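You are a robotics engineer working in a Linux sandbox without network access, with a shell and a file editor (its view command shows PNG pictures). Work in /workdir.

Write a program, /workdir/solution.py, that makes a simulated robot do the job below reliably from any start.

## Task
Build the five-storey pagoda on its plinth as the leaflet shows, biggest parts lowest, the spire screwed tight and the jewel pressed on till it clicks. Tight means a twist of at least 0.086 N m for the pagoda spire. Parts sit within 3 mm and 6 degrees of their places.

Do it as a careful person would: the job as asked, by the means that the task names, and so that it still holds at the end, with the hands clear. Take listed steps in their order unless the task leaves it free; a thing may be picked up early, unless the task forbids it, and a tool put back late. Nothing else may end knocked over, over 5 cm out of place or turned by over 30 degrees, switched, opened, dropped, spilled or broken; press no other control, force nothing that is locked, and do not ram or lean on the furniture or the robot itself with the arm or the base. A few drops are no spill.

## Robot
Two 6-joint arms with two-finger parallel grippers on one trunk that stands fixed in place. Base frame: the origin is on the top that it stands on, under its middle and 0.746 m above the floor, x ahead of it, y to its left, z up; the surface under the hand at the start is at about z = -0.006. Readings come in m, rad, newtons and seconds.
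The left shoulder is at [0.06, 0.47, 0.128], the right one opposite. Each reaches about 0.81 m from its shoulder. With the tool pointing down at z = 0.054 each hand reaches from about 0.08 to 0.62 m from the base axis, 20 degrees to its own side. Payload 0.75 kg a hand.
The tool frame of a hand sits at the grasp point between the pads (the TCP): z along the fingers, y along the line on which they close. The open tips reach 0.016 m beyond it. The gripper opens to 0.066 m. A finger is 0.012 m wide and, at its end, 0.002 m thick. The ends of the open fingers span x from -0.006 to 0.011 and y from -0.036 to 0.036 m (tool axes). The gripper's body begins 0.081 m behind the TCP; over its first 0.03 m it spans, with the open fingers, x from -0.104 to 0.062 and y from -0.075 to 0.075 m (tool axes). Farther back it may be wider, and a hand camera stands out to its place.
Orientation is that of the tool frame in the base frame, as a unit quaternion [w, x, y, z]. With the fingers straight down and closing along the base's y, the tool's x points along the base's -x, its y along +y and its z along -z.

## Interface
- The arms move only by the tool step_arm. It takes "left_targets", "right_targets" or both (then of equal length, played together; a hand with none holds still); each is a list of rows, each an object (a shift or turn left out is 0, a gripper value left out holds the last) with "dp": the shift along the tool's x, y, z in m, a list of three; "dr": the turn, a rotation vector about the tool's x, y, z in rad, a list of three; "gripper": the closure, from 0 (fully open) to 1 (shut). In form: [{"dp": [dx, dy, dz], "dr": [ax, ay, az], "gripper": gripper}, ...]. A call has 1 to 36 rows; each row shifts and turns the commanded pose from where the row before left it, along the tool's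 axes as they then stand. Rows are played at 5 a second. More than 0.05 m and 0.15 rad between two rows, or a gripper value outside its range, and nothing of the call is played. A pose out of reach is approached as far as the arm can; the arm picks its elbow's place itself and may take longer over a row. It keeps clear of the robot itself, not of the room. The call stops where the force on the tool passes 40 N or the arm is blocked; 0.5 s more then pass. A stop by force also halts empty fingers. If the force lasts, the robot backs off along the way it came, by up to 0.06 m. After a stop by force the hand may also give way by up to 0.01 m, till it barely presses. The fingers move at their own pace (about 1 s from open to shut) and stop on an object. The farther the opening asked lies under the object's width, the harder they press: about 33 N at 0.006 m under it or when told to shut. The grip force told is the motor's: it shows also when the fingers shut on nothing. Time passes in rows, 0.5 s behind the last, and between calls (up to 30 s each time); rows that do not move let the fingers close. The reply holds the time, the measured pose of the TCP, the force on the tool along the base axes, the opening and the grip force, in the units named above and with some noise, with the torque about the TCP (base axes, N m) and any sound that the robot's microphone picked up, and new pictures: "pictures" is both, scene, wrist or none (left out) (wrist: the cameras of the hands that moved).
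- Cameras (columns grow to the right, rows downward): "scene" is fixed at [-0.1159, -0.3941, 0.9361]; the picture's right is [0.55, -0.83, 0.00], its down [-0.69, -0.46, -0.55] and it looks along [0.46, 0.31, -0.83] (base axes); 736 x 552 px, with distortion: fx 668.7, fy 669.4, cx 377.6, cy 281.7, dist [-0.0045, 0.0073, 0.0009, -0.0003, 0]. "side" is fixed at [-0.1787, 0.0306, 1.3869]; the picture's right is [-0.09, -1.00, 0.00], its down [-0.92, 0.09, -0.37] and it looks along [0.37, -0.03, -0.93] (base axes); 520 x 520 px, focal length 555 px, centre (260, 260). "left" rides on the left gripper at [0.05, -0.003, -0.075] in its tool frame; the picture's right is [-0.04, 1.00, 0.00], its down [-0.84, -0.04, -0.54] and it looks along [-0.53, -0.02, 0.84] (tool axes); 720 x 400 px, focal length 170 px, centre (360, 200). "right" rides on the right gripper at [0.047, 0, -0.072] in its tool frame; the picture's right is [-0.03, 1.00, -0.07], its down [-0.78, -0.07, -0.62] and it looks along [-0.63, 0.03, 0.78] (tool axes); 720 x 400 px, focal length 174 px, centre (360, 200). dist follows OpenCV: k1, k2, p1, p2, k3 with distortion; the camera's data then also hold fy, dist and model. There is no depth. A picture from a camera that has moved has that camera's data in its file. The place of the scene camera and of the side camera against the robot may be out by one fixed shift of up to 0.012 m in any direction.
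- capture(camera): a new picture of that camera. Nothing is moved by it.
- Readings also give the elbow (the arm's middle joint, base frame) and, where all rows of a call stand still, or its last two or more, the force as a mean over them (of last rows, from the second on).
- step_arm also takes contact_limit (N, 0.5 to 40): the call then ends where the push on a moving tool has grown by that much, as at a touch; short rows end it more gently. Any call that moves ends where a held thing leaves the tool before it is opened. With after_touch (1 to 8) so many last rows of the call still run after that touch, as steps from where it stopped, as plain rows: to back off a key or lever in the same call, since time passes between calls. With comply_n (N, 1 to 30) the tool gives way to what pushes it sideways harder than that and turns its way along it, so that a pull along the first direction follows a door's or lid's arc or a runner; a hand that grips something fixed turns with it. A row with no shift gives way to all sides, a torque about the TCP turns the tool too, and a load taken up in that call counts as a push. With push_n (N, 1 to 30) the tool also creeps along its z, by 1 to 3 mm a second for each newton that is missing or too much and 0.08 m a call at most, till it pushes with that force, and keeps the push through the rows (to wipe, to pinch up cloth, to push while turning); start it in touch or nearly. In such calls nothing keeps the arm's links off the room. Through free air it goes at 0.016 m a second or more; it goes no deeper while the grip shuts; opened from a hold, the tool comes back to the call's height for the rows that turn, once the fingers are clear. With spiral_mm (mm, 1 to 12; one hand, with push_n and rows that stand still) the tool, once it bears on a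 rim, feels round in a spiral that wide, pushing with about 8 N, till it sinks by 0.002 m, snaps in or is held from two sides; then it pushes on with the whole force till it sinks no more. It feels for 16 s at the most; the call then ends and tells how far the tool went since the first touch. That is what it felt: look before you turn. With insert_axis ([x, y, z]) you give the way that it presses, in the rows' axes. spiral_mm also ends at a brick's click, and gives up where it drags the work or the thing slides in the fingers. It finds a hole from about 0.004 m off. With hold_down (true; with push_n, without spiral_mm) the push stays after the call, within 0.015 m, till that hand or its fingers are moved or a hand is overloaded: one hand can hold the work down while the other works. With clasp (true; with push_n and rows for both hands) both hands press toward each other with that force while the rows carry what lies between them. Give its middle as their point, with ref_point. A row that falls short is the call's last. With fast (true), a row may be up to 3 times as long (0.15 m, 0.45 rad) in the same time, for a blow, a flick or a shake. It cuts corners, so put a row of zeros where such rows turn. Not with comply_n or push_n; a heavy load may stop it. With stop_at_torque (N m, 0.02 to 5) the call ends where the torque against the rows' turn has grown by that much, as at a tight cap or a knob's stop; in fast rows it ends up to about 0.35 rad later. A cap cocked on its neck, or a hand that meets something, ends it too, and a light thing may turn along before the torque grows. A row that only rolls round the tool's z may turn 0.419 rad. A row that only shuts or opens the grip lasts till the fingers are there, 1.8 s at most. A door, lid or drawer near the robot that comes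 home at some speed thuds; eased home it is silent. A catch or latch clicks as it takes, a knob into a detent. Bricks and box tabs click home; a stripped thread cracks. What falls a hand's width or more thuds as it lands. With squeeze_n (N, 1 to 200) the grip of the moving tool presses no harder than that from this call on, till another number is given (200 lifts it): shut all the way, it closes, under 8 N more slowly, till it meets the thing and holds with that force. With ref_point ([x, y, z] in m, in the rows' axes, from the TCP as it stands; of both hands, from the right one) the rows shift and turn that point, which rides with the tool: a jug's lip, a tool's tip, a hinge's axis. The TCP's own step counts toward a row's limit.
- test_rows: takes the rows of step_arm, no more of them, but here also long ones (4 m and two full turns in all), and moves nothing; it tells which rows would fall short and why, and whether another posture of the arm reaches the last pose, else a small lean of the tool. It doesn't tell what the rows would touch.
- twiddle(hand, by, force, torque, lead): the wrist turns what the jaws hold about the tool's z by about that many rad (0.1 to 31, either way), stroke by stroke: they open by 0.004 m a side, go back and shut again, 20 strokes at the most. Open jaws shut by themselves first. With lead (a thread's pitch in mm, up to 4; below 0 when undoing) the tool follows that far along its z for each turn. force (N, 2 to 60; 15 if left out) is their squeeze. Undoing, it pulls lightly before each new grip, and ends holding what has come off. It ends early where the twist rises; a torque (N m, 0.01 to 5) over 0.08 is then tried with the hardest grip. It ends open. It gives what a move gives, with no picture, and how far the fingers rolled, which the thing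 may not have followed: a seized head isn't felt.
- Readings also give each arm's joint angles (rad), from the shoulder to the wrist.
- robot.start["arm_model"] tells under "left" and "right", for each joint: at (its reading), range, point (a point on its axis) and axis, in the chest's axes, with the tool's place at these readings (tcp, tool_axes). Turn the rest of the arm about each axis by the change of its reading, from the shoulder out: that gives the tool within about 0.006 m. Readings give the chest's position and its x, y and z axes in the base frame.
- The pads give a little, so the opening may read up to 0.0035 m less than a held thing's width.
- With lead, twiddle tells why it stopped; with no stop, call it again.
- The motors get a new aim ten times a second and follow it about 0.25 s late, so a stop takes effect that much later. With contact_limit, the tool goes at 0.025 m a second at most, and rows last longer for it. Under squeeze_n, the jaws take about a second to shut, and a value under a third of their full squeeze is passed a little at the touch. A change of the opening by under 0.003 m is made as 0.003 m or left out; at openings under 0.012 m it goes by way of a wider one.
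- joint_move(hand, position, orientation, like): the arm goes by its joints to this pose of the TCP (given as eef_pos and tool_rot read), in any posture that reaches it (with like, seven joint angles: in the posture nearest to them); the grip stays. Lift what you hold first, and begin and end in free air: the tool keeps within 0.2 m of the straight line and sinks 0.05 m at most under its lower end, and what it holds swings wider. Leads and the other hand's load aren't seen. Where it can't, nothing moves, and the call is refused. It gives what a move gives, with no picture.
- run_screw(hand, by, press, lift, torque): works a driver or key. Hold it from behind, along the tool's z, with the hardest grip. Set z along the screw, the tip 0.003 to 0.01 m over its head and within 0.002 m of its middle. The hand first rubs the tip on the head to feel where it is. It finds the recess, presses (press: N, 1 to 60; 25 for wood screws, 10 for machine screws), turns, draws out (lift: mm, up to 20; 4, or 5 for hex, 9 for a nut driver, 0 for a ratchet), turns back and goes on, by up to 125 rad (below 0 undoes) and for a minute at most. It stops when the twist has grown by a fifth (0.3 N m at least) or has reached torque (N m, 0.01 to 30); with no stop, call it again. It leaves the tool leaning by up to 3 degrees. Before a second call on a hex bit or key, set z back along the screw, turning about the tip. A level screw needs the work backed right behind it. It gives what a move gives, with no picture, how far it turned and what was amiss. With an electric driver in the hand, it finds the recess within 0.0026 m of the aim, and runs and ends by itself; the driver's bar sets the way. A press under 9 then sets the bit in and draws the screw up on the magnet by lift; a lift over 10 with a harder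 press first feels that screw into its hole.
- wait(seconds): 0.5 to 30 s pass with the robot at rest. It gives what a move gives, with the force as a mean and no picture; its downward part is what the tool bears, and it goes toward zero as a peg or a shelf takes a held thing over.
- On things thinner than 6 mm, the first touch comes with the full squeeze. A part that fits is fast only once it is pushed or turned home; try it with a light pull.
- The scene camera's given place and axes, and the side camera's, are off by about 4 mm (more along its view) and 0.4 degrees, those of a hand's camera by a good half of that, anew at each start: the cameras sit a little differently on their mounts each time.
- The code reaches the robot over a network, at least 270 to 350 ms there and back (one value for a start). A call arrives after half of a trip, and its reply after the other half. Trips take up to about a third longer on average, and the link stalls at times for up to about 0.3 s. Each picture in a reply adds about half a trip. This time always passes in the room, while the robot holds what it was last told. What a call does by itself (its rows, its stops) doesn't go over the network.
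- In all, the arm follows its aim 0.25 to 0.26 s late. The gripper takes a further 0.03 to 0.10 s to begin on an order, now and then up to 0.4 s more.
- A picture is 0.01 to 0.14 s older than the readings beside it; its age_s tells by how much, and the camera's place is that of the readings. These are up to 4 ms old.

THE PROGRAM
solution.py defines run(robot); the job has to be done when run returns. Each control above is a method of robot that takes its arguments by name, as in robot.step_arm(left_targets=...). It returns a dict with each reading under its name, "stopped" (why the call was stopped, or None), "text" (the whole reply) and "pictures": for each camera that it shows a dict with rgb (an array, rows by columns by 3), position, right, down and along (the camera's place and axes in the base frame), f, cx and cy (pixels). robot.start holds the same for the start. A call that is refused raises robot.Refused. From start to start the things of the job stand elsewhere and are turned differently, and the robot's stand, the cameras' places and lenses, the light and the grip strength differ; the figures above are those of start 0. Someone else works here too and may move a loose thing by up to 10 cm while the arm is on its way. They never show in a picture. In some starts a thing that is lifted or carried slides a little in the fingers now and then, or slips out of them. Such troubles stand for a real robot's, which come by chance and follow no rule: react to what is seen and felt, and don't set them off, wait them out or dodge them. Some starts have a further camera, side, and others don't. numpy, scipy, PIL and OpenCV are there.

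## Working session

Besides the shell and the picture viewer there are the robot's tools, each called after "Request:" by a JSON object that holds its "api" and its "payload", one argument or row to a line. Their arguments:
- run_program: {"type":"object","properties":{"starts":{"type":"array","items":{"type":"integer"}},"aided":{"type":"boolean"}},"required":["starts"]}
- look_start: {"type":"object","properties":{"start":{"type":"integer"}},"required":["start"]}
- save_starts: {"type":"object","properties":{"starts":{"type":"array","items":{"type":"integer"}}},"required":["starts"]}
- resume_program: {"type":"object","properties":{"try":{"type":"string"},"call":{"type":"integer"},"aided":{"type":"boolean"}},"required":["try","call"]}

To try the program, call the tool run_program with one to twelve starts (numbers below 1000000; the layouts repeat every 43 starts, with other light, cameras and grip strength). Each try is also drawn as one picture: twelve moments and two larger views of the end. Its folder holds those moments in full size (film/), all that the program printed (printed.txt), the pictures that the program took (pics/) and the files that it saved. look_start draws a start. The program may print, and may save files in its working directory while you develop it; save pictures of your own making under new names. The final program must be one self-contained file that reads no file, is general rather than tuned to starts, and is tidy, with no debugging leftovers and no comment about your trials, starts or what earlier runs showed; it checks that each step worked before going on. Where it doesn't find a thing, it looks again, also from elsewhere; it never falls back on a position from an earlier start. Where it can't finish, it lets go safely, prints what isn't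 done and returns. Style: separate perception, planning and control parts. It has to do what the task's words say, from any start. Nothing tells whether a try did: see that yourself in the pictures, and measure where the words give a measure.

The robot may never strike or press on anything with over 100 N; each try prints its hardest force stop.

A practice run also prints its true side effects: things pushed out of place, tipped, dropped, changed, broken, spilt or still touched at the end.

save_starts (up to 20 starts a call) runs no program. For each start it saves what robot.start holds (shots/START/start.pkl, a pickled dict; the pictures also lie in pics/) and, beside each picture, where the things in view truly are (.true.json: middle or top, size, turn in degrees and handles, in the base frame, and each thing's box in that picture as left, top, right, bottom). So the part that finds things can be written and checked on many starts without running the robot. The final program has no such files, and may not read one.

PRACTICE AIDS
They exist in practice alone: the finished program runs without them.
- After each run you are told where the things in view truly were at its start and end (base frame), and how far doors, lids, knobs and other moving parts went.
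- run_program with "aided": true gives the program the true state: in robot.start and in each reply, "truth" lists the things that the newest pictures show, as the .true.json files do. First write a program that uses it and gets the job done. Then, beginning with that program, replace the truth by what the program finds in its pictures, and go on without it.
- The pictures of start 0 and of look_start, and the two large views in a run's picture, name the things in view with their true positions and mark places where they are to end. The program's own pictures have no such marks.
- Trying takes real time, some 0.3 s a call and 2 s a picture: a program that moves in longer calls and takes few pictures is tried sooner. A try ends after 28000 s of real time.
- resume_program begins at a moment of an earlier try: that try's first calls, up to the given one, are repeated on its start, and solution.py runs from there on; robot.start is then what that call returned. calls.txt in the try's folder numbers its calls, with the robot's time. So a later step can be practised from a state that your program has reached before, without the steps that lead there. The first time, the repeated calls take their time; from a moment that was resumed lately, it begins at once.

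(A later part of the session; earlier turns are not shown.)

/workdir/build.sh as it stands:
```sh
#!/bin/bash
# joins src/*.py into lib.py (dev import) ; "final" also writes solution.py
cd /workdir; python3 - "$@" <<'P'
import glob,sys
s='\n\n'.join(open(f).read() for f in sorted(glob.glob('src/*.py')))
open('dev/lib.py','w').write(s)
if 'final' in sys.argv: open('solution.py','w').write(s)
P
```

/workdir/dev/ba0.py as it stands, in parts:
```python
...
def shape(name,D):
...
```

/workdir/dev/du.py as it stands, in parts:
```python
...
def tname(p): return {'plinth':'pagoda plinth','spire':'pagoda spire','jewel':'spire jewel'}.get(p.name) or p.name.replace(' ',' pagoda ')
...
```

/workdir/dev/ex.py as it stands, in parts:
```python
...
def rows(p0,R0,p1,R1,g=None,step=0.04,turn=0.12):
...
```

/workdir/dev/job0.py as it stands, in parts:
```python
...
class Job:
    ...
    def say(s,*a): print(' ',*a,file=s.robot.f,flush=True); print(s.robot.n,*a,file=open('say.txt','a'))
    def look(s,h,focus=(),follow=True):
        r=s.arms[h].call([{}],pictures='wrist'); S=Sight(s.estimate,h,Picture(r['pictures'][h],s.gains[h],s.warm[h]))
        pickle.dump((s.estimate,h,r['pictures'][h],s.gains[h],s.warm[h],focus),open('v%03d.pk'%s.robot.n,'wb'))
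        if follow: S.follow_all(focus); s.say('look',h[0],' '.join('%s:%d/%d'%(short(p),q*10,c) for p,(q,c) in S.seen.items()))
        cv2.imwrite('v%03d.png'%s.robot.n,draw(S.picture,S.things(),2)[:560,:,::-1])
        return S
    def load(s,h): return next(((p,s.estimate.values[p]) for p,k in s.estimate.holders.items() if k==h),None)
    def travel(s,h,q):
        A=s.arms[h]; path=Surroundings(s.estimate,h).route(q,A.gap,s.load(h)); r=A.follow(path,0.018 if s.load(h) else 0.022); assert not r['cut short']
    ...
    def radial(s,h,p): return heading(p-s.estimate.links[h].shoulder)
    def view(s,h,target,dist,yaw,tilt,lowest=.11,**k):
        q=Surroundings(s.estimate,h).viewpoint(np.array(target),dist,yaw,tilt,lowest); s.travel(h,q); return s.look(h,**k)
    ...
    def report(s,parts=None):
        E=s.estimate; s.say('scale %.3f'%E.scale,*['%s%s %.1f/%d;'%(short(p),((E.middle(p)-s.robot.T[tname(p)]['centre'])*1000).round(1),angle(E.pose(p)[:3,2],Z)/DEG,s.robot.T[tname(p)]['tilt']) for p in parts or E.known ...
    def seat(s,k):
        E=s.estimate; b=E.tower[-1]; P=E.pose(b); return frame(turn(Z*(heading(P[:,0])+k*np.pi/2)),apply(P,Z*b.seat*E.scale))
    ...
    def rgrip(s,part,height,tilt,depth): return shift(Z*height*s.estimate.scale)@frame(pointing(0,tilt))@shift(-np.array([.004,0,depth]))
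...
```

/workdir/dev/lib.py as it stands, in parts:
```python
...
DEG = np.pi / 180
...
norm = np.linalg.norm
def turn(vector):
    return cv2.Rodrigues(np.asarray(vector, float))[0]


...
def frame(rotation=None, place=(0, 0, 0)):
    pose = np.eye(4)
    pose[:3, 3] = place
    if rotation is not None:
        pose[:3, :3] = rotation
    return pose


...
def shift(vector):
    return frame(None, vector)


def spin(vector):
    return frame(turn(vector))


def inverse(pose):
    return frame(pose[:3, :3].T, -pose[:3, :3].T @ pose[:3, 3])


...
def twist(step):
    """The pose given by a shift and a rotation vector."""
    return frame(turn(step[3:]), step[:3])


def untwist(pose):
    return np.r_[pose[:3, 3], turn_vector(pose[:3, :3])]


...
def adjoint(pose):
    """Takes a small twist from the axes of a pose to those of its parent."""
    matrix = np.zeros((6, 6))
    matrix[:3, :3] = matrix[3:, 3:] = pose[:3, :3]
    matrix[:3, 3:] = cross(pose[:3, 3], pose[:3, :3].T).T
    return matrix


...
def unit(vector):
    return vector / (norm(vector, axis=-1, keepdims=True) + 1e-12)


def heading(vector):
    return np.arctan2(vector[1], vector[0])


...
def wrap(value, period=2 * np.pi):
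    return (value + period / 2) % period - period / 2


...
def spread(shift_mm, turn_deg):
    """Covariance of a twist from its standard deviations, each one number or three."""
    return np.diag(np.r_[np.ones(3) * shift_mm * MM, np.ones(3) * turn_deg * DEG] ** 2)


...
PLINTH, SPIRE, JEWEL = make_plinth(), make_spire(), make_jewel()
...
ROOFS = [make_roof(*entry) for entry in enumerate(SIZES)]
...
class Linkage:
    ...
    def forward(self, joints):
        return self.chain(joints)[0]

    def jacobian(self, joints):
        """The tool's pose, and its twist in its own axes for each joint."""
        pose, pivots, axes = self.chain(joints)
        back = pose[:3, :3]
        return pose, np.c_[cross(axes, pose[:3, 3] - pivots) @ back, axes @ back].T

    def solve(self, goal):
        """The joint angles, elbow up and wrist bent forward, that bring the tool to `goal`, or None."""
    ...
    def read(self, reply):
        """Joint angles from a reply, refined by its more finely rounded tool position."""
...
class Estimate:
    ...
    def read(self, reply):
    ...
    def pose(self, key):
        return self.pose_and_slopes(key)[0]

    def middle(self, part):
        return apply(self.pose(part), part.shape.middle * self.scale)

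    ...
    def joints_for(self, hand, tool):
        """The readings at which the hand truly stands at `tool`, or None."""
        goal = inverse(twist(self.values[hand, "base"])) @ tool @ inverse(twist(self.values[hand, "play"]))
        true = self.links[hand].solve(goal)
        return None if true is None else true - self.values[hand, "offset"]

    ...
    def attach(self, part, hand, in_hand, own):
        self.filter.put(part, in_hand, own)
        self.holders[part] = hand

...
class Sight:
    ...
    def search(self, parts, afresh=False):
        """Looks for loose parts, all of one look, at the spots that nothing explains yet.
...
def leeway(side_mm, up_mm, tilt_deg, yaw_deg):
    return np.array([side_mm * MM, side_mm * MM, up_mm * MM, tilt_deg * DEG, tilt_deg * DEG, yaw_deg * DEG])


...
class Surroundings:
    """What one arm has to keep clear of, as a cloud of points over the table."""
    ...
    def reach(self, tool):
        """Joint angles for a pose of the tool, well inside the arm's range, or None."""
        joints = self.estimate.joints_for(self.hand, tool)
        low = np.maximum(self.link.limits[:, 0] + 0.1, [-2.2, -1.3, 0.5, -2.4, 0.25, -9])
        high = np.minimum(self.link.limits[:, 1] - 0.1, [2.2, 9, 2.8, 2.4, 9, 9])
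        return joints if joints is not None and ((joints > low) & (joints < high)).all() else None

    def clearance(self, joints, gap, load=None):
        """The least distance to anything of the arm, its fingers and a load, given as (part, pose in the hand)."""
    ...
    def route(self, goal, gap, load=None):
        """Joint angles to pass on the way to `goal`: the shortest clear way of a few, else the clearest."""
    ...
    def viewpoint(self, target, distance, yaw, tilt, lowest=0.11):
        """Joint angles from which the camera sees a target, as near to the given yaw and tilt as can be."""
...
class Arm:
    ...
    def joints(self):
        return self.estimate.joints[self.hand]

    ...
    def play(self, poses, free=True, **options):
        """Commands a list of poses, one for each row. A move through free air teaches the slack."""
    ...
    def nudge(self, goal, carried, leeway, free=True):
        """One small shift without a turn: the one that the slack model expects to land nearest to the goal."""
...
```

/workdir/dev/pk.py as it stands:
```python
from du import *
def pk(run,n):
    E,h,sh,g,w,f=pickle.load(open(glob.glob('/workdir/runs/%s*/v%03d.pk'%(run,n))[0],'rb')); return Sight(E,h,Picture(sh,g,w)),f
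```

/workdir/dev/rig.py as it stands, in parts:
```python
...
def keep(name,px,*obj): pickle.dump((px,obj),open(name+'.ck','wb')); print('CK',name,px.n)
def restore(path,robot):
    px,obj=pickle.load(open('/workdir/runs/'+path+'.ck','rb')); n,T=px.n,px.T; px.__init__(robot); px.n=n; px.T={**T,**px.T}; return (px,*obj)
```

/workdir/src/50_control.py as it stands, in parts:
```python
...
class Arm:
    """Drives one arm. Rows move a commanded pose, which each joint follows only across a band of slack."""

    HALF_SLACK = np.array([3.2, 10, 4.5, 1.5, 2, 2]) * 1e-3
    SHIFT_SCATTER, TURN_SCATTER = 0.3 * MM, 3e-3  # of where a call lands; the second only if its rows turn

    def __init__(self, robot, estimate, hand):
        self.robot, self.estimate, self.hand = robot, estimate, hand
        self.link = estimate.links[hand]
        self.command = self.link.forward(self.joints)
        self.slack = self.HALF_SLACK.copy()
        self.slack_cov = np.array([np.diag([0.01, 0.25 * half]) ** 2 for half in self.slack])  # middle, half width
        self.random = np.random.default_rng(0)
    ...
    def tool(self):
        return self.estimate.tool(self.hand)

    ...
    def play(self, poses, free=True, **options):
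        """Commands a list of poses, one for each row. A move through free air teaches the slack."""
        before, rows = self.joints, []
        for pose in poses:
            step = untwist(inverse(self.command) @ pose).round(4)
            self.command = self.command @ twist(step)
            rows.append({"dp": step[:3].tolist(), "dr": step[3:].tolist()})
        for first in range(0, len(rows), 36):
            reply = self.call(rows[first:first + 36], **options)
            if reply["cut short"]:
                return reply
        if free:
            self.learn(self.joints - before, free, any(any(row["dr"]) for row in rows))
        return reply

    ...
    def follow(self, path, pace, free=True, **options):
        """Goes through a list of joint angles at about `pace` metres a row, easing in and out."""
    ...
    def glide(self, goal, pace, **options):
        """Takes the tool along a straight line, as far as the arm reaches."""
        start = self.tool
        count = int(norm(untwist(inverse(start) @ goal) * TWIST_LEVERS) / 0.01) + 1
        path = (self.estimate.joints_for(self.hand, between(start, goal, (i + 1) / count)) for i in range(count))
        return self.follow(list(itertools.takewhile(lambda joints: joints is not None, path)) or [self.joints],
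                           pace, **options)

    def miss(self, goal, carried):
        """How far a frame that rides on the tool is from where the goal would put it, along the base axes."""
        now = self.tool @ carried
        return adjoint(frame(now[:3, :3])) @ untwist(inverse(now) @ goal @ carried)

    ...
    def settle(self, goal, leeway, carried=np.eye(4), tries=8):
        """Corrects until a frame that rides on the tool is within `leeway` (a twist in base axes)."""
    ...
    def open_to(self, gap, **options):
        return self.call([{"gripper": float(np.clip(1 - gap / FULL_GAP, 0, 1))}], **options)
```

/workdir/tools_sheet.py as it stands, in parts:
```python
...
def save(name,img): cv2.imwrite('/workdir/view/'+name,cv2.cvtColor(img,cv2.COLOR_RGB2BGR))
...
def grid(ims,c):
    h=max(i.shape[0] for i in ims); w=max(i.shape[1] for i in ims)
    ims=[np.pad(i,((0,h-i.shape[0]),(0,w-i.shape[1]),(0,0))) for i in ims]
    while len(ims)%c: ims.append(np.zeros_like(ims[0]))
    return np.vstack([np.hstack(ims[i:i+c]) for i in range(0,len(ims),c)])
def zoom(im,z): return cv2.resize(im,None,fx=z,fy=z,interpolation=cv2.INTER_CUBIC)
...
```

```bash
cd /workdir
python3 - <<'P'
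s=open('src/50_control.py').read()
old=s[s.index("            step = untwist(inverse(self.command) @ pose).round(4)"):s.index("        for first in range(0, len(rows), 36):")]
new='''            count = int(max(norm(untwist(inverse(self.command) @ pose).reshape(2, 3), axis=1) / self.ROW_LIMITS)) + 1
            for left in range(count, 0, -1):
                step = (untwist(inverse(self.command) @ pose) / left).round(4)
                self.command = self.command @ twist(step)
                rows.append({"dp": step[:3].tolist(), "dr": step[3:].tolist()})
'''
s=s.replace(old,new).replace("    SHIFT_SCATTER, TURN","    ROW_LIMITS = 0.049, 0.149\n    SHIFT_SCATTER, TURN",1)
open('src/50_control.py','w').write(s)
P
./build.sh; cat > solution.py <<'P'
import sys; sys.path.insert(0,'/workdir/dev')
from job0 import *
def run(robot):
    px,s,g,y0=restore('019_start0/top',robot); E=s.estimate; h='right'; A=s.arms[h]; part=SPIRE; b=ROOFS[4]
    def tr():
        px.capture(camera='scene'); return [(px.T[tname(p)]['yaw'],px.T[tname(p)]['tilt']) for p in (PLINTH,b,part)],px.T[tname(part)]['centre'],px.T[tname(PLINTH)]['centre']
    L=s.arms['left']; L.glide(L.tool@shift(-Z*.1+X*.08),.04); P=E.pose(part)[:3,3].copy(); A.open_to(.034)
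    ax=lambda yaw,t,z=0: shift(Z*z)@frame(turn(Z*(y0+yaw*DEG)),P)@s.rgrip(part,.026,t*DEG,.008)
    arc=lambda a,c,t,z=0,**k: A.follow([E.joints_for(h,ax(y,t,z)) for y in np.linspace(a,c,int(abs(a-c)/3)+2)[1:]],**k)
    now=0
    for t,w in [(0,157)]*4:
        arc(now,w,t,pace=.03); A.settle(ax(w,t),leeway(1.5,1.5,1.5,2),tries=2); A.open_to(0,squeeze_n=200)
        r=arc(w,-w,t,-.0007,pace=.03,free=False,stop_at_torque=.1); s.say(t,A.miss(ax(-w,t),np.eye(4))*1000,r[h+'_ft_force'],r[h+'_wrist_torque'],A.gap,px.ex,*tr())
        A.open_to(.034); now=-w if not r['cut short'] else wrap(heading(-A.tool[:3,0])-y0)/DEG
    arc(now,100,0,pace=.03); A.settle(ax(100,0),leeway(1,1,1.5,2),tries=3); A.open_to(0,squeeze_n=200); arc(100,75,0,pace=.02,free=False)
    for a in range(75,-30,-7):
        r=arc(a,a-7,0,-.0005,pace=.02,free=False); s.say(a-7,r[h+'_ft_force'],r[h+'_wrist_torque'],A.gap,px.ex,*tr())
        if abs(px.T[tname(PLINTH)]['yaw']+89)>15: break
    A.open_to(.034); s.say(*tr())
P
```

```text
(no output)
```

Request:
{"api": "resume_program", "payload": {
  "try": "019_start0",
  "call": 461,
  "aided": true
}}

```text
start 0: the program ran to its end; ended at 1261 s after 70 calls; force stops 0; side effects: none; picture: runs/022_start0/film.png
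truly, at the start (base frame, m): pagoda plinth middle [0.313, -0.065, 0.008], turned -89.0 degrees; biggest pagoda storey middle [0.258, -0.268, 0.028], turned -180.0 degrees; biggest pagoda roof middle [0.491, 0.251, 0.011], turned -149.0 degrees; big pagoda storey middle [0.357, -0.465, 0.022], turned -5.0 degrees; big pagoda roof middle [0.453, 0.077, 0.011], turned 79.0 degrees; medium pagoda storey middle [0.229, -0.181, 0.025], turned -161.0 degrees; medium pagoda roof middle [0.328, 0.123, 0.011], turned 92.0 degrees; small pagoda storey middle [0.302, -0.363, 0.025], turned -31.0 degrees; small pagoda roof middle [0.342, 0.278, 0.011], turned -4.0 degrees; smallest pagoda storey middle [0.322, -0.23, 0.026], turned -98.0 degrees; smallest pagoda roof middle [0.398, -0.247, 0.01], turned 67.0 degrees; pagoda spire middle [0.41, -0.352, 0.009], turned -177.0 degrees; spire jewel middle [0.208, -0.38, 0.01], turned 172.0 degrees; storey board middle [0.319, -0.31, 0.001], turned -99.0 degrees; roof board middle [0.404, 0.175, -0.002], turned -103.0 degrees
truly, at the end (base frame, m): pagoda plinth middle [0.313, -0.065, 0.008], turned -92.0 degrees; biggest pagoda roof middle [0.313, -0.066, 0.051], turned 176.0 degrees; big pagoda roof middle [0.313, -0.065, 0.09], turned -5.0 degrees; medium pagoda roof middle [0.313, -0.065, 0.129], turned 82.0 degrees; small pagoda roof middle [0.313, -0.065, 0.168], turned -99.0 degrees; smallest pagoda roof middle [0.313, -0.065, 0.207], turned 81.0 degrees; pagoda spire middle [0.313, -0.065, 0.25], turned -123.0 degrees; roof board middle [0.404, 0.175, -0.002], turned -103.0 degrees; pagoda leaflet middle [0.607, -0.155, 0.126], turned -102.0 degrees; storey board middle [0.319, -0.31, 0.001], turned -99.0 degrees
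```

```bash
cd /workdir; cat runs/022_start0/say.txt | cut -c1-330; head -24 runs/022_start0/trace.txt | cut -c1-40 | tr '\n' '|'
```

```text
470 0 [ 1.38  0.04  1.46  5.25 -0.19 -2.05] [-1.4, -1.5, 0.0] [0.0, -0.06, 0.01] 0.0164 {} [(-89.0, 0), (82.0, 0), (-175.0, 0)] [0.313, -0.063, 0.253] [0.313, -0.065, 0.008]
478 0 [ 0.44 -1.17  1.29  2.27 -2.12 -2.21] [3.3, 3.5, 1.9] [0.03, -0.03, -0.02] 0.0164 {} [(-89.0, 0), (80.0, 0), (-128.0, 0)] [0.313, -0.064, 0.251] [0.313, -0.065, 0.008]
485 0 [ 0.69 -0.13  0.68  2.19  0.53 -1.87] [3.8, 5.4, 3.1] [-0.12, 0.05, -0.02] 0.0162 {} [(-89.0, 0), (80.0, 0), (-81.0, 0)] [0.313, -0.065, 0.251] [0.313, -0.065, 0.008]
492 0 [ 1.73  0.19  0.21  2.04  1.77 -2.65] [0.6, -1.8, -0.1] [0.13, -0.05, 0.04] 0.0164 {} [(-89.0, 0), (82.0, 0), (-34.0, 0)] [0.312, -0.064, 0.25] [0.313, -0.065, 0.008]
501 68 [-0.5, -1.4, -0.1] [-0.01, -0.01, 0.02] 0.0162 {} [(-89.0, 0), (80.0, 0), (-66.0, 0)] [0.313, -0.065, 0.251] [0.313, -0.065, 0.008]
503 61 [-1.1, -2.4, 0.4] [0.07, 0.0, 0.04] 0.0162 {} [(-89.0, 0), (80.0, 0), (-73.0, 0)] [0.313, -0.065, 0.251] [0.313, -0.065, 0.008]
505 54 [-2.1, -3.5, 0.5] [0.03, -0.02, 0.06] 0.0162 {} [(-89.0, 0), (79.0, 0), (-80.0, 0)] [0.313, -0.065, 0.251] [0.313, -0.065, 0.008]
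507 47 [-1.5, -3.4, 0.0] [0.06, -0.04, 0.08] 0.0162 {} [(-89.0, 0), (78.0, 0), (-87.0, 0)] [0.313, -0.065, 0.251] [0.313, -0.065, 0.008]
509 40 [-1.9, -3.2, -0.8] [0.02, -0.04, 0.11] 0.0162 {} [(-89.0, 0), (76.0, 0), (-93.0, 0)] [0.312, -0.065, 0.251] [0.313, -0.065, 0.008]
511 33 [-2.6, -4.3, -0.9] [0.11, -0.06, 0.15] 0.0162 {} [(-89.0, 0), (75.0, 0), (-100.0, 0)] [0.312, -0.065, 0.251] [0.313, -0.065, 0.008]
513 26 [-0.6, -1.6, -0.1] [0.0, -0.01, 0.18] 0.0162 {} [(-89.0, 0), (74.0, 0), (-107.0, 0)] [0.312, -0.065, 0.251] [0.313, -0.065, 0.008]
515 19 [-1.6, -2.7, 0.0] [-0.01, -0.05, 0.23] 0.0162 {} [(-89.0, 0), (73.0, 0), (-113.0, 0)] [0.312, -0.065, 0.251] [0.313, -0.065, 0.008]
517 12 [-0.3, -1.3, 0.3] [-0.02, 0.02, 0.27] 0.0162 {} [(-89.0, 0), (72.0, 0), (-120.0, 0)] [0.313, -0.064, 0.251] [0.313, -0.065, 0.008]
519 5 [-0.4, -1.8, 0.5] [0.0, -0.02, 0.3] 0.0162 {} [(-89.0, 0), (71.0, 0), (-127.0, 0)] [0.313, -0.065, 0.251] [0.313, -0.065, 0.008]
521 -2 [-2.1, -3.1, -0.2] [0.11, -0.09, 0.26] 0.0162 {} [(-92.0, 0), (68.0, 0), (-133.0, 0)] [0.312, -0.065, 0.251] [0.313, -0.065, 0.008]
523 -9 [-0.6, -1.2, 0.1] [0.08, -0.08, 0.24] 0.016 {} [(-92.0, 0), (69.0, 0), (-135.0, 0)] [0.312, -0.064, 0.251] [0.313, -0.065, 0.008]
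525 -16 [1.0, 0.0, -0.5] [-0.06, -0.01, 0.14] 0.0164 {} [(-92.0, 0), (73.0, 0), (-132.0, 0)] [0.313, -0.064, 0.251] [0.313, -0.065, 0.008]
527 -23 [3.6, 5.1, 3.1] [-0.11, 0.02, 0.19] 0.0162 {} [(-92.0, 0), (72.0, 0), (-132.0, 0)] [0.313, -0.065, 0.251] [0.313, -0.065, 0.008]
529 -30 [-2.0, -4.2, 0.3] [0.1, -0.07, 0.24] 0.0162 {} [(-92.0, 0), (69.0, 0), (-135.0, 0)] [0.312, -0.065, 0.251] [0.313, -0.065, 0.008]
531 [(-92.0, 0), (81.0, 0), (-123.0, 0)] [0.313, -0.065, 0.25] [0.313, -0.065, 0.008]
462 [0.0+5.7] 1081.9 step l 5 {} [0.4428|463 [0.0+6.9] 1083.4 step r 1 {} [0.3049|464 [0.0+27.0] 1090.7 step r 32 {} [0.30|465 [0.0+4.7] 1092.3 step r 4 {} [0.3063|466 [0.0+0.9] 1093.5 step r 2 {} [0.306,|467 [0.0+4.1] 1094.9 step r 1 {'squeeze_|468 [0.0+44.3] 1103.0 step r 36 {'stop_a|469 [0.0+36.4] 1109.6 step r 29 {'stop_a|470 [0.0+1.6] None capt r 0 {'camera': '|  0 [ 1.38  0.04  1.46  5.25 -0.19 -2.05|471 [0.0+6.3] 1111.5 step r 1 {} [0.3085|472 [0.0+5.9] 1119.6 step r 36 {} [0.309|473 [0.0+4.7] 1126.2 step r 29 {} [0.308|474 [0.0+0.9] 1127.5 step r 2 {} [0.3078|475 [0.0+3.6] 1128.9 step r 1 {'squeeze_|476 [0.0+47.9] 1138.5 step r 36 {'stop_a|477 [0.0+30.9] 1145.1 step r 29 {'stop_a|478 [0.0+1.8] None capt r 0 {'camera': '|  0 [ 0.44 -1.17  1.29  2.27 -2.12 -2.21|479 [0.0+4.0] 1146.8 step r 1 {} [0.3084|480 [0.0+5.5] 1154.8 step r 36 {} [0.308|481 [0.0+4.9] 1161.5 step r 29 {} [0.308|482 [0.0+3.7] 1162.8 step r 1 {'squeeze_|483 [0.0+43.2] 1170.9 step r 36 {'stop_a|
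```

```bash
cd /workdir
cat >> dev/job0.py <<'P'
KK=np.array([60,265,227,25,37,20.])
def press(A,goal,carried,dF):
    pose,Jc=A.link.jacobian(A.joints); B=adjoint(frame((A.tool@carried)[:3,:3])@inverse(carried))@Jc
    m=A.miss(goal,carried)*[1,1,0,1,1,1]; c=A.link.solve(A.command); c2=c+.8*np.linalg.solve(B,m)-B[2]*dF/KK
    return A.play([A.link.forward(c+(c2-c)*u) for u in (.5,1)],False),c2-A.joints,B[2]
P
cat > solution.py <<'P'
import sys; sys.path.insert(0,'/workdir/dev')
from job0 import *
def run(robot):
    px,s,g,y0=restore('019_start0/top',robot); E=s.estimate; h='right'; A=s.arms[h]; part=JEWEL; b=SPIRE
    L=s.arms['left']; L.glide(L.tool@shift(-Z*.1+X*.08),.04); A.glide(A.tool@shift(X*.06),.02)
    s.view(h,[.208,-.383,.01],.2,0,0,lowest=.07).search([JEWEL],True)
    for yaw in (-50,40):
        p=E.middle(part); s.view(h,p,.14,s.radial(h,p)+yaw*DEG,15*DEG,lowest=.06,focus=[part]); s.report([part])
    def P(): return shift(E.middle(part)-part.shape.middle)
    U=Surroundings(E,h,[part]); V=Surroundings(E,h,[part]+E.tower); best=[]
    for t,j,k in box((-30,-40),np.arange(0,4,1/6),np.arange(0,4,1/6)):
        g=s.rgrip(part,.008,t*DEG,.011); a=P()@spin(Z*j*np.pi/2)@g; c=s.seat(k)@g
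        qs=[U.reach(x) for x in (a,shift(Z*.05)@a,c,shift(Z*.03)@c)]
        if any(q is None for q in qs): continue
        c=min(U.clearance(qs[0],.035),V.clearance(qs[2],.066))
        if c>.003: best.append((sum(abs(q[3])*.3+abs(q[5])*.2 for q in qs)/4+.003/c+.1*abs(qs[0][5]-qs[2][5]),t,j,k))
    s.say(np.array(sorted(best)[:5])); _,t,j,k=min(best); g=s.rgrip(part,.008,t*DEG,.011); at=lambda z=0: shift(Z*z)@P()@spin(Z*j*np.pi/2)@g
    A.open_to(.028); s.travel(h,E.joints_for(h,at(.05))); s.look(h,[part]); A.glide(at(.016),.008); s.look(h,[part]); s.report([part])
    A.glide(at(.002),.004); ok=A.settle(at(),leeway(.7,.7,1.2,1.5),tries=5); s.say('at grip',ok,A.miss(at(),np.eye(4))*1000); ih=inverse(A.tool)@P(); ih[1,3]=0
    r=A.open_to(0,squeeze_n=200); s.say('gap',A.gap*1000); E.attach(part,h,ih,spread(.7,1.5))
    A.glide(shift(Z*.05)@A.tool,.01); s.look(h,[part]); s.say('in hand',untwist(g@E.values[part])*1000,A.gap*1000); s.report([part])
    goal=lambda z,o=np.zeros(3): shift(Z*z+o)@s.seat(k)@inverse(E.values[part]); away=-unit(goal(0)[:3,0]*[1,1,0])
    s.travel(h,E.joints_for(h,goal(.02,away*.02))); s.look(h,[part,b]); s.say('in hand',untwist(g@E.values[part])*1000); s.report([part,b])
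    A.glide(goal(.012),.005); A.settle(goal(.010),leeway(.5,1.5,.8,.8),E.values[part],5); s.look(h,[part]); s.report([part,b]); s.look('left',follow=False)
    keep('hover',px,s,k); D=[]
    for z in (7,5,3,1,-1):
        r=A.nudge(goal(z*MM),E.values[part],leeway(.5,.8,1.2,1.2),free=False); m=-A.miss(goal(0),E.values[part])*1000; s.say('down',z,m,r[h+'_ft_force'],px.ex)
        if m[2]>z+2.5: break
    s.look('left',follow=False); s.report([part,b]); s.say(px.T['spire jewel'],px.T['pagoda spire'])
    for i in range(9):
        r,lead,Bz=press(A,goal(0),E.values[part],3.5); D.append((lead,Bz,r[h+'_ft_force'])); s.say('press',-A.miss(goal(0),E.values[part])*1000,r[h+'_ft_force'],A.gap,lead*1000,Bz,px.ex)
        if 'click' in r['text']: break
    s.look('left',follow=False); s.say(px.T['spire jewel'],px.T['pagoda spire']); s.look(h,[part])
    for n in range(2): r,lead,Bz=press(A,goal(0),E.values[part],-1.75*(i+1)); s.say('ease',-A.miss(goal(0),E.values[part])*1000,r[h+'_ft_force'])
    A.open_to(.028); s.look('left',follow=False); s.say(px.T['spire jewel'],px.T['pagoda spire'])
P
```

```text
(no output)
```

Request:
{"api": "resume_program", "payload": {
  "try": "019_start0",
  "call": 461,
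  "aided": true
}}

```text
start 0: the program ran to its end; ended at 1186 s after 50 calls; force stops 0; side effects: none; picture: runs/023_start0/film.png
truly, at the start (base frame, m): pagoda plinth middle [0.313, -0.065, 0.008], turned -89.0 degrees; biggest pagoda storey middle [0.258, -0.268, 0.028], turned -180.0 degrees; biggest pagoda roof middle [0.491, 0.251, 0.011], turned -149.0 degrees; big pagoda storey middle [0.357, -0.465, 0.022], turned -5.0 degrees; big pagoda roof middle [0.453, 0.077, 0.011], turned 79.0 degrees; medium pagoda storey middle [0.229, -0.181, 0.025], turned -161.0 degrees; medium pagoda roof middle [0.328, 0.123, 0.011], turned 92.0 degrees; small pagoda storey middle [0.302, -0.363, 0.025], turned -31.0 degrees; small pagoda roof middle [0.342, 0.278, 0.011], turned -4.0 degrees; smallest pagoda storey middle [0.322, -0.23, 0.026], turned -98.0 degrees; smallest pagoda roof middle [0.398, -0.247, 0.01], turned 67.0 degrees; pagoda spire middle [0.41, -0.352, 0.009], turned -177.0 degrees; spire jewel middle [0.208, -0.38, 0.01], turned 172.0 degrees; storey board middle [0.319, -0.31, 0.001], turned -99.0 degrees; roof board middle [0.404, 0.175, -0.002], turned -103.0 degrees
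truly, at the end (base frame, m): pagoda plinth middle [0.313, -0.065, 0.008], turned -89.0 degrees; biggest pagoda storey middle [0.313, -0.065, 0.041], turned -89.0 degrees; biggest pagoda roof middle [0.313, -0.064, 0.051], turned -179.0 degrees; big pagoda storey middle [0.324, -0.152, 0.041], turned -89.0 degrees; big pagoda roof middle [0.324, -0.155, 0.035], turned -4.0 degrees; medium pagoda storey middle [0.314, -0.203, 0.025], turned 78.0 degrees; medium pagoda roof middle [0.313, -0.206, 0.02], turned -102.0 degrees; small pagoda storey middle [0.289, -0.255, 0.025], turned -16.0 degrees; small pagoda roof middle [0.288, -0.259, 0.017], turned 74.0 degrees; smallest pagoda storey middle [0.287, -0.321, 0.022], turned -43.0 degrees; smallest pagoda roof middle [0.285, -0.324, 0.017], turned -133.0 degrees; pagoda spire middle [0.253, -0.365, 0.009], turned 154.0 degrees; spire jewel middle [0.421, -0.017, 0.0], turned 171.0 degrees; roof board middle [0.404, 0.175, -0.002], turned -103.0 degrees; pagoda leaflet middle [0.607, -0.155, 0.126], turned -102.0 degrees; storey board middle [0.319, -0.31, 0.001], turned -99.0 degrees
CK hover 490
```

```bash
cd /workdir; cat runs/023_start0/say.txt | cut -c1-400; python3 - <<'P'
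import sys; sys.path.insert(0,'dev')
from pk import *
ims=[]
fs=sorted(glob.glob('runs/023_start0/v*.png'))
for f in fs[-10:]: ims.append(rd(f)[80:400,590:850])
save('a.png',grid(ims,5))
P
```

```text
465 look r ro0:9/3 pl:6/7
467 look r je:9/1
467 scale 0.996 je[-1.6 -1.4  3.6] 0.8/0;
469 look r je:10/1
469 scale 0.996 je[-1.9 -1.4  3.9] 1.6/0;
469 [[  0.62 -30.     0.5    1.  ]
 [  0.62 -30.     0.33   2.67]
 [  0.62 -30.     0.33   1.  ]
 [  0.63 -30.     0.67   1.  ]
 [  0.63 -30.     0.17   2.67]]
472 look r je:10/0
474 look r je:10/0
474 scale 0.996 je[-2.  -2.3  3.7] 1.0/0;
480 at grip False [-3.46 -1.84 -1.99 -7.89 20.81 17.36]
481 gap 11.799999999999999
483 look r je:10/0
483 in hand [  -4.      0.56   -1.73   -8.49   21.52 -767.9 ] 11.799999999999999
483 scale 0.996 je[-2.1 -1.7  3.6] 1.7/1;
486 look r je:8/0
486 in hand [  -4.07    0.63   -1.68   -6.15   22.06 -767.56]
486 scale 0.996 je[-0.9 -2.   3.8] 1.6/2; sp[ 59.9 298.  247.4] 0.7/94;
489 look r je:9/0
489 scale 0.996 je[-0.2 -2.9  4. ] 0.5/1; sp[ 59.9 298.  247.4] 0.7/94;
491 down 7 [-0.07 -0.32  6.45 -9.69 10.31  0.65] [1.2, 3.0, 1.2] {}
492 down 5 [ -0.06  -0.36   6.31 -10.05  10.49   0.56] [0.8, 2.5, 1.1] {}
493 down 3 [ -0.15  -0.51   0.11 -16.55  12.68   3.64] [1.9, 3.8, 1.8] {}
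494 down 1 [ -0.06   0.26   0.38 -13.04  11.63   3.32] [0.2, -0.6, 0.8] {}
495 down -1 [ -0.06   0.26   0.38 -13.04  11.63   3.32] [1.2, 2.0, -1.0] {}
496 scale 0.996 je[-0.4 -2.8  3.2] 1.0/1; sp[ 59.9 298.  247.4] 0.7/94;
496 {'name': 'spire jewel', 'centre': [0.313, -0.064, 0.29], 'size': [0.013, 0.013, 0.018], 'yaw': -20.0, 'tilt': 1, 'foot_top_z': [0.28, 0.299]} {'name': 'pagoda spire', 'centre': [0.253, -0.365, 0.009], 'size': [0.02, 0.02, 0.068], 'yaw': 154.0, 'tilt': 94, 'foot_top_z': [-0.007, 0.025]}
497 press [ -0.43  -0.18  -5.71 -16.67  15.31  -5.33] [1.1, 1.0, -0.1] 0.0118 [ 0.16 -9.89  0.36  2.27 -0.24 -2.96] [-0.02 -0.48 -0.38 -0.06 -0.08 -0.  ] {}
498 press [ -2.68   0.88 -13.5  -20.13  19.15  -1.75] [1.4, 3.4, 2.2] 0.0118 [ -1.72 -15.2    3.23   3.98  -0.74  -5.76] [-0.02 -0.48 -0.38 -0.06 -0.08 -0.  ] {}
499 press [ -3.7   -0.8  -20.25 -23.64  19.76   3.66] [2.0, 3.6, 1.6] 0.0118 [ -2.45 -15.27   3.4    4.15  -4.35  -1.08] [-0.02 -0.48 -0.38 -0.06 -0.08 -0.  ] {}
500 press [ -4.28  -0.98 -27.09 -22.56  21.47   3.85] [1.5, 3.6, 0.7] 0.0118 [ -3.38 -15.24   3.18   2.57  -7.2    2.13] [-0.02 -0.47 -0.38 -0.06 -0.08 -0.  ] {}
501 press [ -3.54  -0.43 -33.01 -18.33  19.12   0.78] [1.5, 3.7, 1.4] 0.0118 [ -4.1  -16.15   5.52   3.    -7.64   1.84] [-0.02 -0.47 -0.38 -0.06 -0.08 -0.  ] {}
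502 press [ -3.77  -0.76 -40.45 -19.09  20.41   0.57] [1.7, 3.6, 1.2] 0.0118 [ -4.7  -16.68   3.32   2.52  -6.03   1.76] [-0.02 -0.47 -0.38 -0.06 -0.08 -0.  ] {}
503 press [ -3.53  -1.7  -45.68 -15.03  17.31  -4.6 ] [0.6, 4.0, 1.4] 0.0118 [ -5.47 -12.81   0.81   5.44  -4.81  -3.92] [-0.02 -0.47 -0.38 -0.06 -0.08 -0.  ] {}
504 press [ -2.96  -0.84 -49.25 -11.51  16.25  -1.92] [0.3, 3.9, 1.1] 0.0118 [ -4.93 -10.5    5.19   5.25  -4.7   -3.35] [-0.02 -0.47 -0.38 -0.06 -0.08 -0.  ] {}
505 press [ -3.4   -1.63 -57.13 -15.4   19.47  -0.76] [1.3, 3.3, 0.9] 0.0118 [-4.   -8.32 -2.65  4.28  2.26 -3.62] [-0.02 -0.47 -0.38 -0.06 -0.08 -0.  ] {}
506 {'name': 'spire jewel', 'centre': [0.309, -0.066, 0.232], 'size': [0.013, 0.013, 0.018], 'yaw': -20.0, 'tilt': 2, 'foot_top_z': [0.223, 0.241]} {'name': 'pagoda spire', 'centre': [0.253, -0.365, 0.009], 'size': [0.02, 0.02, 0.068], 'yaw': 154.0, 'tilt': 94, 'foot_top_z': [-0.007, 0.025]}
507 look r 
508 ease [  7.89   2.02 -34.06  39.98 -52.19   6.26] [0.2, 1.4, -1.2]
509 ease [ 14.07   4.28  -1.8   86.22 -92.42   8.9 ] [0.1, 0.8, -1.7]
511 {'name': 'spire jewel', 'centre': [0.421, -0.017, 0.0], 'size': [0.013, 0.013, 0.018], 'yaw': 171.0, 'tilt': 89, 'foot_top_z': [-0.009, 0.009]} {'name': 'pagoda spire', 'centre': [0.253, -0.365, 0.009], 'size': [0.02, 0.02, 0.068], 'yaw': 154.0, 'tilt': 94, 'foot_top_z': [-0.007, 0.025]}
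```

View /workdir/view/a.png

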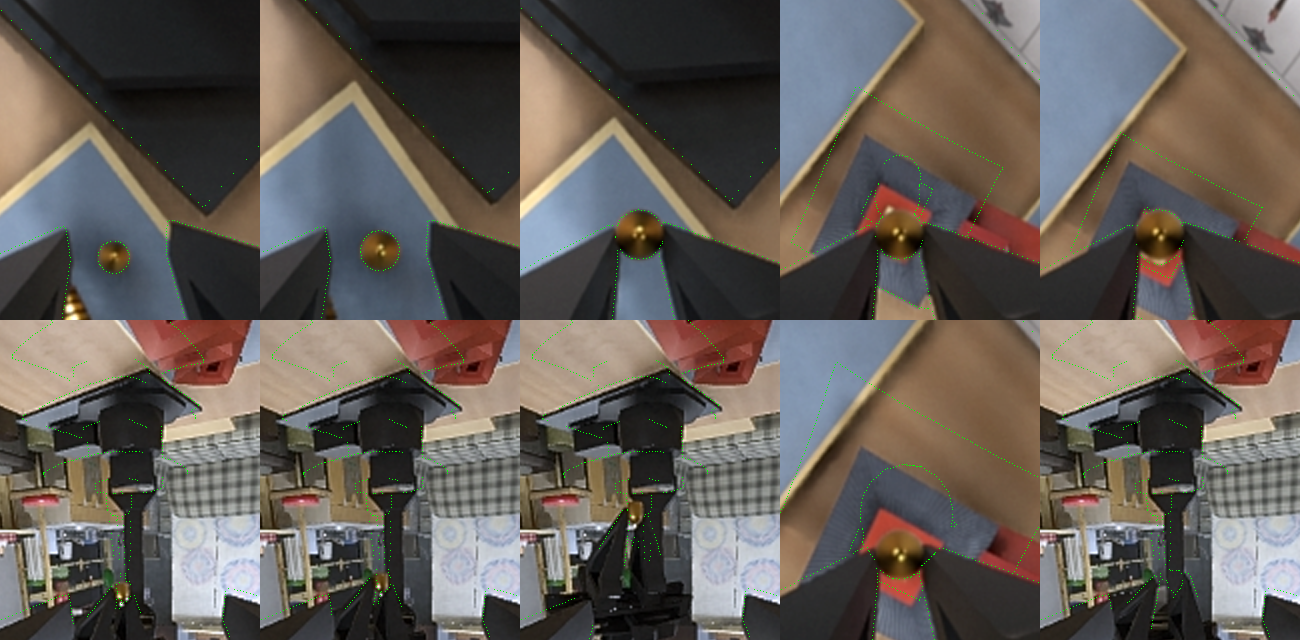

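```bash
cd /workdir && grep "^4[67]" runs/023_start0/trace.txt | cut -c1-260 | head -20; ls runs/023_start0/film; sed -n '455,470p' runs/023_start0/calls.txt | tr '\n' '|'; python3 - <<'P'
import sys; sys.path.insert(0,'dev')
from job0 import *
px,(s,g,y0)=pickle.load(open('runs/019_start0/top.ck','rb')); E=s.estimate; h='right'
T=E.tool(h)@shift(X*.06); E.joints[h]=E.joints_for(h,T); U=Surroundings(E,h); q=U.viewpoint(np.array([.208,-.383,.01]),.2,0,0,.07); p=U.route(q,.03); print(E.joints[h],p,U.clearance(E.joints[h],.03))
path=np.vstack([E.joints[h],p])
for a,b in zip(path,path[1:]):
    for u in np.linspace(0,1,12)[:6]: j=a+(b-a)*u; print(E.tool(h,j)[:3,3]*1000,round(U.clearance(j,.03)*1000))
P
```

```text
462 [0.0+5.8] 1081.9 step l 5 {} [0.4426, 0.1005, 0.2838] [-2.1, -0.3, 0.4] [-0.02, -0.01, 0.09] 0.0462 0.1 {}
463 [0.0+17.8] 1085.3 step r 13 {} [0.2718, -0.1059, 0.2496] [2.1, 2.1, 7.1] [-0.14, -0.03, -0.04] 0.0302 0.0 {}
464 [0.1+14.9] 1093.2 step r 35 {} [0.234, -0.376, 0.1311] [-0.1, -0.5, 0.7] [-0.03, 0.09, 0.03] 0.03 0.0 {'heard': 'thud'}
465 [0.0+1.2] 1094.2 step r 1 {'pictures': 'wrist'} [0.234, -0.376, 0.131] [0.1, 0.8, 0.5] [-0.06, 0.08, 0.03] 0.03 0.2 {}
466 [0.8+3.8] 1100.5 step r 23 {} [0.2135, -0.3856, 0.0776] [0.2, 0.4, 1.5] [-0.02, 0.04, -0.04] 0.03 0.2 {}
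467 [0.0+1.4] 1101.6 step r 1 {'pictures': 'wrist'} [0.2135, -0.3856, 0.0776] [0.5, 0.7, 1.7] [-0.06, 0.1, -0.04] 0.03 0.2 {}
468 [0.3+5.2] 1109.8 step r 35 {} [0.2135, -0.3538, 0.0784] [1.1, -0.2, 1.1] [-0.02, 0.09, -0.02] 0.03 0.2 {}
469 [0.0+1.2] 1110.8 step r 1 {'pictures': 'wrist'} [0.2131, -0.354, 0.078] [0.3, 1.2, 0.9] [-0.04, 0.1, 0.0] 0.03 0.0 {}
470 [0.9+1.6] 1113.5 step r 1 {} [0.2134, -0.3539, 0.078] [0.3, -0.9, 0.9] [-0.05, 0.08, 0.0] 0.0272 0.1 {}
471 [0.1+2.7] 1117.6 step r 16 {} [0.2096, -0.3699, 0.0646] [-1.7, -1.8, -0.2] [0.08, -0.07, 0.0] 0.0272 0.0 {}
472 [0.0+1.1] 1118.6 step r 1 {'pictures': 'wrist'} [0.2097, -0.3699, 0.0646] [-2.3, -0.9, 0.2] [0.08, -0.06, -0.04] 0.0272 0.0 {}
473 [0.1+4.7] 1121.4 step r 9 {} [0.212, -0.371, 0.0374] [-6.0, -4.5, 22.9] [1.06, -0.45, 0.18] 0.0272 0.5 {}
474 [0.0+3.9] 1122.4 step r 1 {'pictures': 'wrist'} [0.2123, -0.3708, 0.0365] [-1.9, -0.7, 5.1] [0.18, -0.1, 0.04] 0.0274 0.1 {}
475 [0.1+8.4] 1125.7 step r 11 {} [0.2152, -0.369, 0.0176] [-2.2, -2.3, 15.2] [1.64, -1.24, -0.02] 0.0272 0.1 {}
476 [0.0+3.1] 1126.9 step r 2 {} [0.216, -0.3682, 0.0165] [-2.8, -3.6, 22.2] [2.08, -1.64, 0.0] 0.0272 0.0 {}
477 [0.0+3.8] 1128.4 step r 3 {} [0.2151, -0.3678, 0.0164] [-0.9, -2.8, 20.3] [2.15, -1.74, -0.12] 0.0272 0.0 {}
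478 [0.0+4.0] 1129.8 step r 3 {} [0.2152, -0.3681, 0.0165] [0.3, -2.1, 24.0] [2.62, -2.03, -0.26] 0.0272 0.0 {}
479 [0.0+3.8] 1131.2 step r 3 {} [0.215, -0.3685, 0.0168] [0.5, -2.5, 23.8] [2.49, -1.84, -0.36] 0.0272 0.0 {}
00_1079s.png
01_1079s.png
02_1079s.png
03_1137s.png
04_1137s.png
05_1137s.png
06_1137s.png
07_1137s.png
08_1137s.png
09_1186s.png
10_1186s.png
11_1186s.png
455 1072.6 s step_arm|456 1073.8 s step_arm|457 1075.2 s step_arm|458 1076.3 s step_arm|459 1077.7 s step_arm|460 1078.9 s step_arm|461 1079.9 s step_arm|462 1081.9 s step_arm|463 1085.3 s step_arm|464 1093.2 s step_arm|465 1094.2 s step_arm|466 1100.5 s step_arm|467 1101.6 s step_arm|468 1109.8 s step_arm|469 1110.8 s step_arm|470 1113.5 s step_arm|[1.01 0.22 1.2  0.02 1.71 0.04] [[ 0.47 -0.51  2.37  0.03  1.26  0.51]] 0.008619531588500706
[ 284.54 -115.91  258.52] 9
[ 291.52 -141.23  253.88] 23
[ 296.03 -167.1   247.93] 34
[ 298.03 -193.26  240.67] 33
[ 297.54 -219.42  232.09] 40
[ 294.62 -245.34  222.21] 40
```

```bash
cd /workdir && cp solution.py dev/exp_jewel.py; grep "^4[56]" runs/019_start0/trace.txt | cut -c1-150; cat > solution.py <<'P'
import sys; sys.path.insert(0,'/workdir/dev')
from job0 import *
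def run(robot):
    px,s,g,y0=restore('019_start0/top',robot); E=s.estimate; h='right'; A=s.arms[h]
    L=s.arms['left']; L.glide(L.tool@shift(-Z*.1+X*.08),.04); T=A.tool
    for d in (0,.01,.02,.03,.045,.06):
        if d: r=A.glide(T@shift(X*d),.02); s.say(A.miss(T@shift(X*d),np.eye(4))*1000,r['right_ft_force'])
        s.look('left',follow=False); s.say(d,px.T['pagoda spire'])
P
```

```text
450 step_arm r {'pictures': 'wrist'} [0.2792, -0.1138, 0.2594] [2.8, 4.2, 2.3] [-0.08, 0.01, 0.0] 0.03 0.0 {}
451 step_arm r {} [0.3135, -0.0637, 0.258] [-3.5, -8.2, -0.8] [0.73, -0.26, -0.06] 0.03 0.1 {}
452 step_arm r {} [0.3147, -0.0619, 0.2584] [-4.0, -9.0, 0.8] [0.8, -0.25, -0.05] 0.03 0.1 {}
453 step_arm r {} [0.3165, -0.0601, 0.2552] [0.8, -2.5, 6.9] [1.05, -0.28, -0.1] 0.03 0.0 {}
454 step_arm r {} [0.315, -0.0606, 0.2556] [1.7, -1.0, 3.9] [0.61, -0.17, -0.2] 0.03 0.0 {}
455 step_arm r {} [0.3145, -0.0611, 0.2558] [2.7, 1.7, 6.6] [0.54, -0.16, -0.16] 0.03 0.0 {}
456 step_arm r {} [0.3142, -0.0612, 0.2555] [3.4, 1.6, 6.5] [0.55, -0.13, -0.13] 0.03 0.0 {}
457 step_arm r {} [0.3145, -0.0611, 0.2563] [-0.5, -5.1, 4.1] [0.85, -0.12, -0.21] 0.03 0.0 {}
458 step_arm r {} [0.3153, -0.0601, 0.254] [2.0, -2.4, 8.3] [1.25, -0.22, -0.2] 0.03 0.0 {}
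459 step_arm r {} [0.3151, -0.0609, 0.255] [-2.7, -9.9, 2.7] [1.15, -0.28, -0.21] 0.03 0.0 {}
460 step_arm r {} [0.3153, -0.0605, 0.2547] [1.8, -3.1, 10.0] [1.25, -0.25, -0.27] 0.03 0.1 {}
461 step_arm r {'pictures': 'wrist'} [0.3153, -0.0605, 0.2547] [2.0, -3.1, 9.6] [1.3, -0.21, -0.31] 0.03 0.1 {}
462 twiddle r {'hand': 'right', 'by': 3.14, 'lead': 1.0} [0.2802, -0.0374, 0.2508] [-0.6, 0.7, 1.0] [0.04, -0.07, 0.03] 0.0 25.7 {'stopped': 'the grip
463 step_arm l {'pictures': 'wrist'} [0.3709, -0.0025, 0.3333] [2.5, -1.1, 0.5] [0.03, 0.02, -0.06] 0.0462 0.0 {}
```

Request:
{"api": "resume_program", "payload": {
  "try": "019_start0",
  "call": 461,
  "aided": true
}}

```text
start 0: the program ran to its end; ended at 1097 s after 12 calls; force stops 0; side effects: pagoda spire is still touched; picture: runs/024_start0/film.png
truly, at the start (base frame, m): pagoda plinth middle [0.313, -0.065, 0.008], turned -89.0 degrees; biggest pagoda storey middle [0.258, -0.268, 0.028], turned -180.0 degrees; biggest pagoda roof middle [0.491, 0.251, 0.011], turned -149.0 degrees; big pagoda storey middle [0.357, -0.465, 0.022], turned -5.0 degrees; big pagoda roof middle [0.453, 0.077, 0.011], turned 79.0 degrees; medium pagoda storey middle [0.229, -0.181, 0.025], turned -161.0 degrees; medium pagoda roof middle [0.328, 0.123, 0.011], turned 92.0 degrees; small pagoda storey middle [0.302, -0.363, 0.025], turned -31.0 degrees; small pagoda roof middle [0.342, 0.278, 0.011], turned -4.0 degrees; smallest pagoda storey middle [0.322, -0.23, 0.026], turned -98.0 degrees; smallest pagoda roof middle [0.398, -0.247, 0.01], turned 67.0 degrees; pagoda spire middle [0.41, -0.352, 0.009], turned -177.0 degrees; spire jewel middle [0.208, -0.38, 0.01], turned 172.0 degrees;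 storey board middle [0.319, -0.31, 0.001], turned -99.0 degrees; roof board middle [0.404, 0.175, -0.002], turned -103.0 degrees
truly, at the end (base frame, m): pagoda plinth middle [0.313, -0.065, 0.008], turned -89.0 degrees; biggest pagoda storey middle [0.311, -0.065, 0.044], turned -89.0 degrees; biggest pagoda roof middle [0.31, -0.065, 0.053], turned -179.0 degrees; big pagoda storey middle [0.305, -0.072, 0.092], turned 92.0 degrees; big pagoda roof middle [0.304, -0.073, 0.098], turned 0.0 degrees; medium pagoda storey middle [0.299, -0.083, 0.13], turned -88.0 degrees; medium pagoda roof middle [0.298, -0.085, 0.135], turned 92.0 degrees; small pagoda storey middle [0.293, -0.094, 0.166], turned -1.0 degrees; small pagoda roof middle [0.292, -0.096, 0.172], turned -88.0 degrees; smallest pagoda storey middle [0.286, -0.105, 0.204], turned -1.0 degrees; smallest pagoda roof middle [0.286, -0.107, 0.209], turned 91.0 degrees; pagoda spire middle [0.279, -0.119, 0.252], turned 134.0 degrees; roof board middle [0.404, 0.175, -0.002], turned -103.0 degrees; storey board middle [0.319, -0.31, 0.001], turned -99.0 degrees; pagoda leaflet middle [0.607, -0.155, 0.126], turned -102.0 degrees
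```

```bash
cd /workdir; cat runs/024_start0/say.txt | cut -c1-200; python3 - <<'P'
import sys; sys.path.insert(0,'dev')
from pk import *
ims=[]
for f in sorted(glob.glob('runs/024_start0/v*.pk')):
    S,_=pk('024',int(f[-6:-3])); ims.append(zoom((255*(np.clip(S.picture.rgb[120:240,320:400],0,255)/255)**.6).astype(np.uint8),4))
save('a.png',grid(ims,3))
P
```

```text
463 0 {'name': 'pagoda spire', 'centre': [0.31, -0.064, 0.253], 'size': [0.02, 0.02, 0.068], 'yaw': 137.0, 'tilt': 2, 'foot_top_z': [0.218, 0.288]}
464 [  3.99  -3.69   2.66   4.08  -4.69 -30.06] [3.4, 5.8, 6.5]
465 0.01 {'name': 'pagoda spire', 'centre': [0.302, -0.067, 0.253], 'size': [0.02, 0.02, 0.068], 'yaw': 136.0, 'tilt': 3, 'foot_top_z': [0.218, 0.288]}
466 [  5.19  -3.85   1.33   0.84   0.81 -37.92] [3.4, 4.9, 7.4]
467 0.02 {'name': 'pagoda spire', 'centre': [0.295, -0.077, 0.254], 'size': [0.02, 0.02, 0.068], 'yaw': 135.0, 'tilt': 6, 'foot_top_z': [0.219, 0.289]}
468 [  0.27  -0.93   0.8   -2.15   1.03 -24.99] [2.8, 3.3, 6.9]
469 0.03 {'name': 'pagoda spire', 'centre': [0.296, -0.09, 0.255], 'size': [0.02, 0.02, 0.068], 'yaw': 134.0, 'tilt': 9, 'foot_top_z': [0.219, 0.29]}
470 [ -0.1   -2.02   0.77  -0.29  -0.06 -20.26] [2.8, 3.8, 5.8]
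471 0.045 {'name': 'pagoda spire', 'centre': [0.288, -0.103, 0.254], 'size': [0.02, 0.02, 0.068], 'yaw': 134.0, 'tilt': 13, 'foot_top_z': [0.218, 0.291]}
472 [  0.46  -0.27   1.68   1.38  -5.38 -15.56] [2.4, 3.2, 4.2]
473 0.06 {'name': 'pagoda spire', 'centre': [0.279, -0.119, 0.252], 'size': [0.02, 0.02, 0.068], 'yaw': 134.0, 'tilt': 18, 'foot_top_z': [0.216, 0.289]}
```

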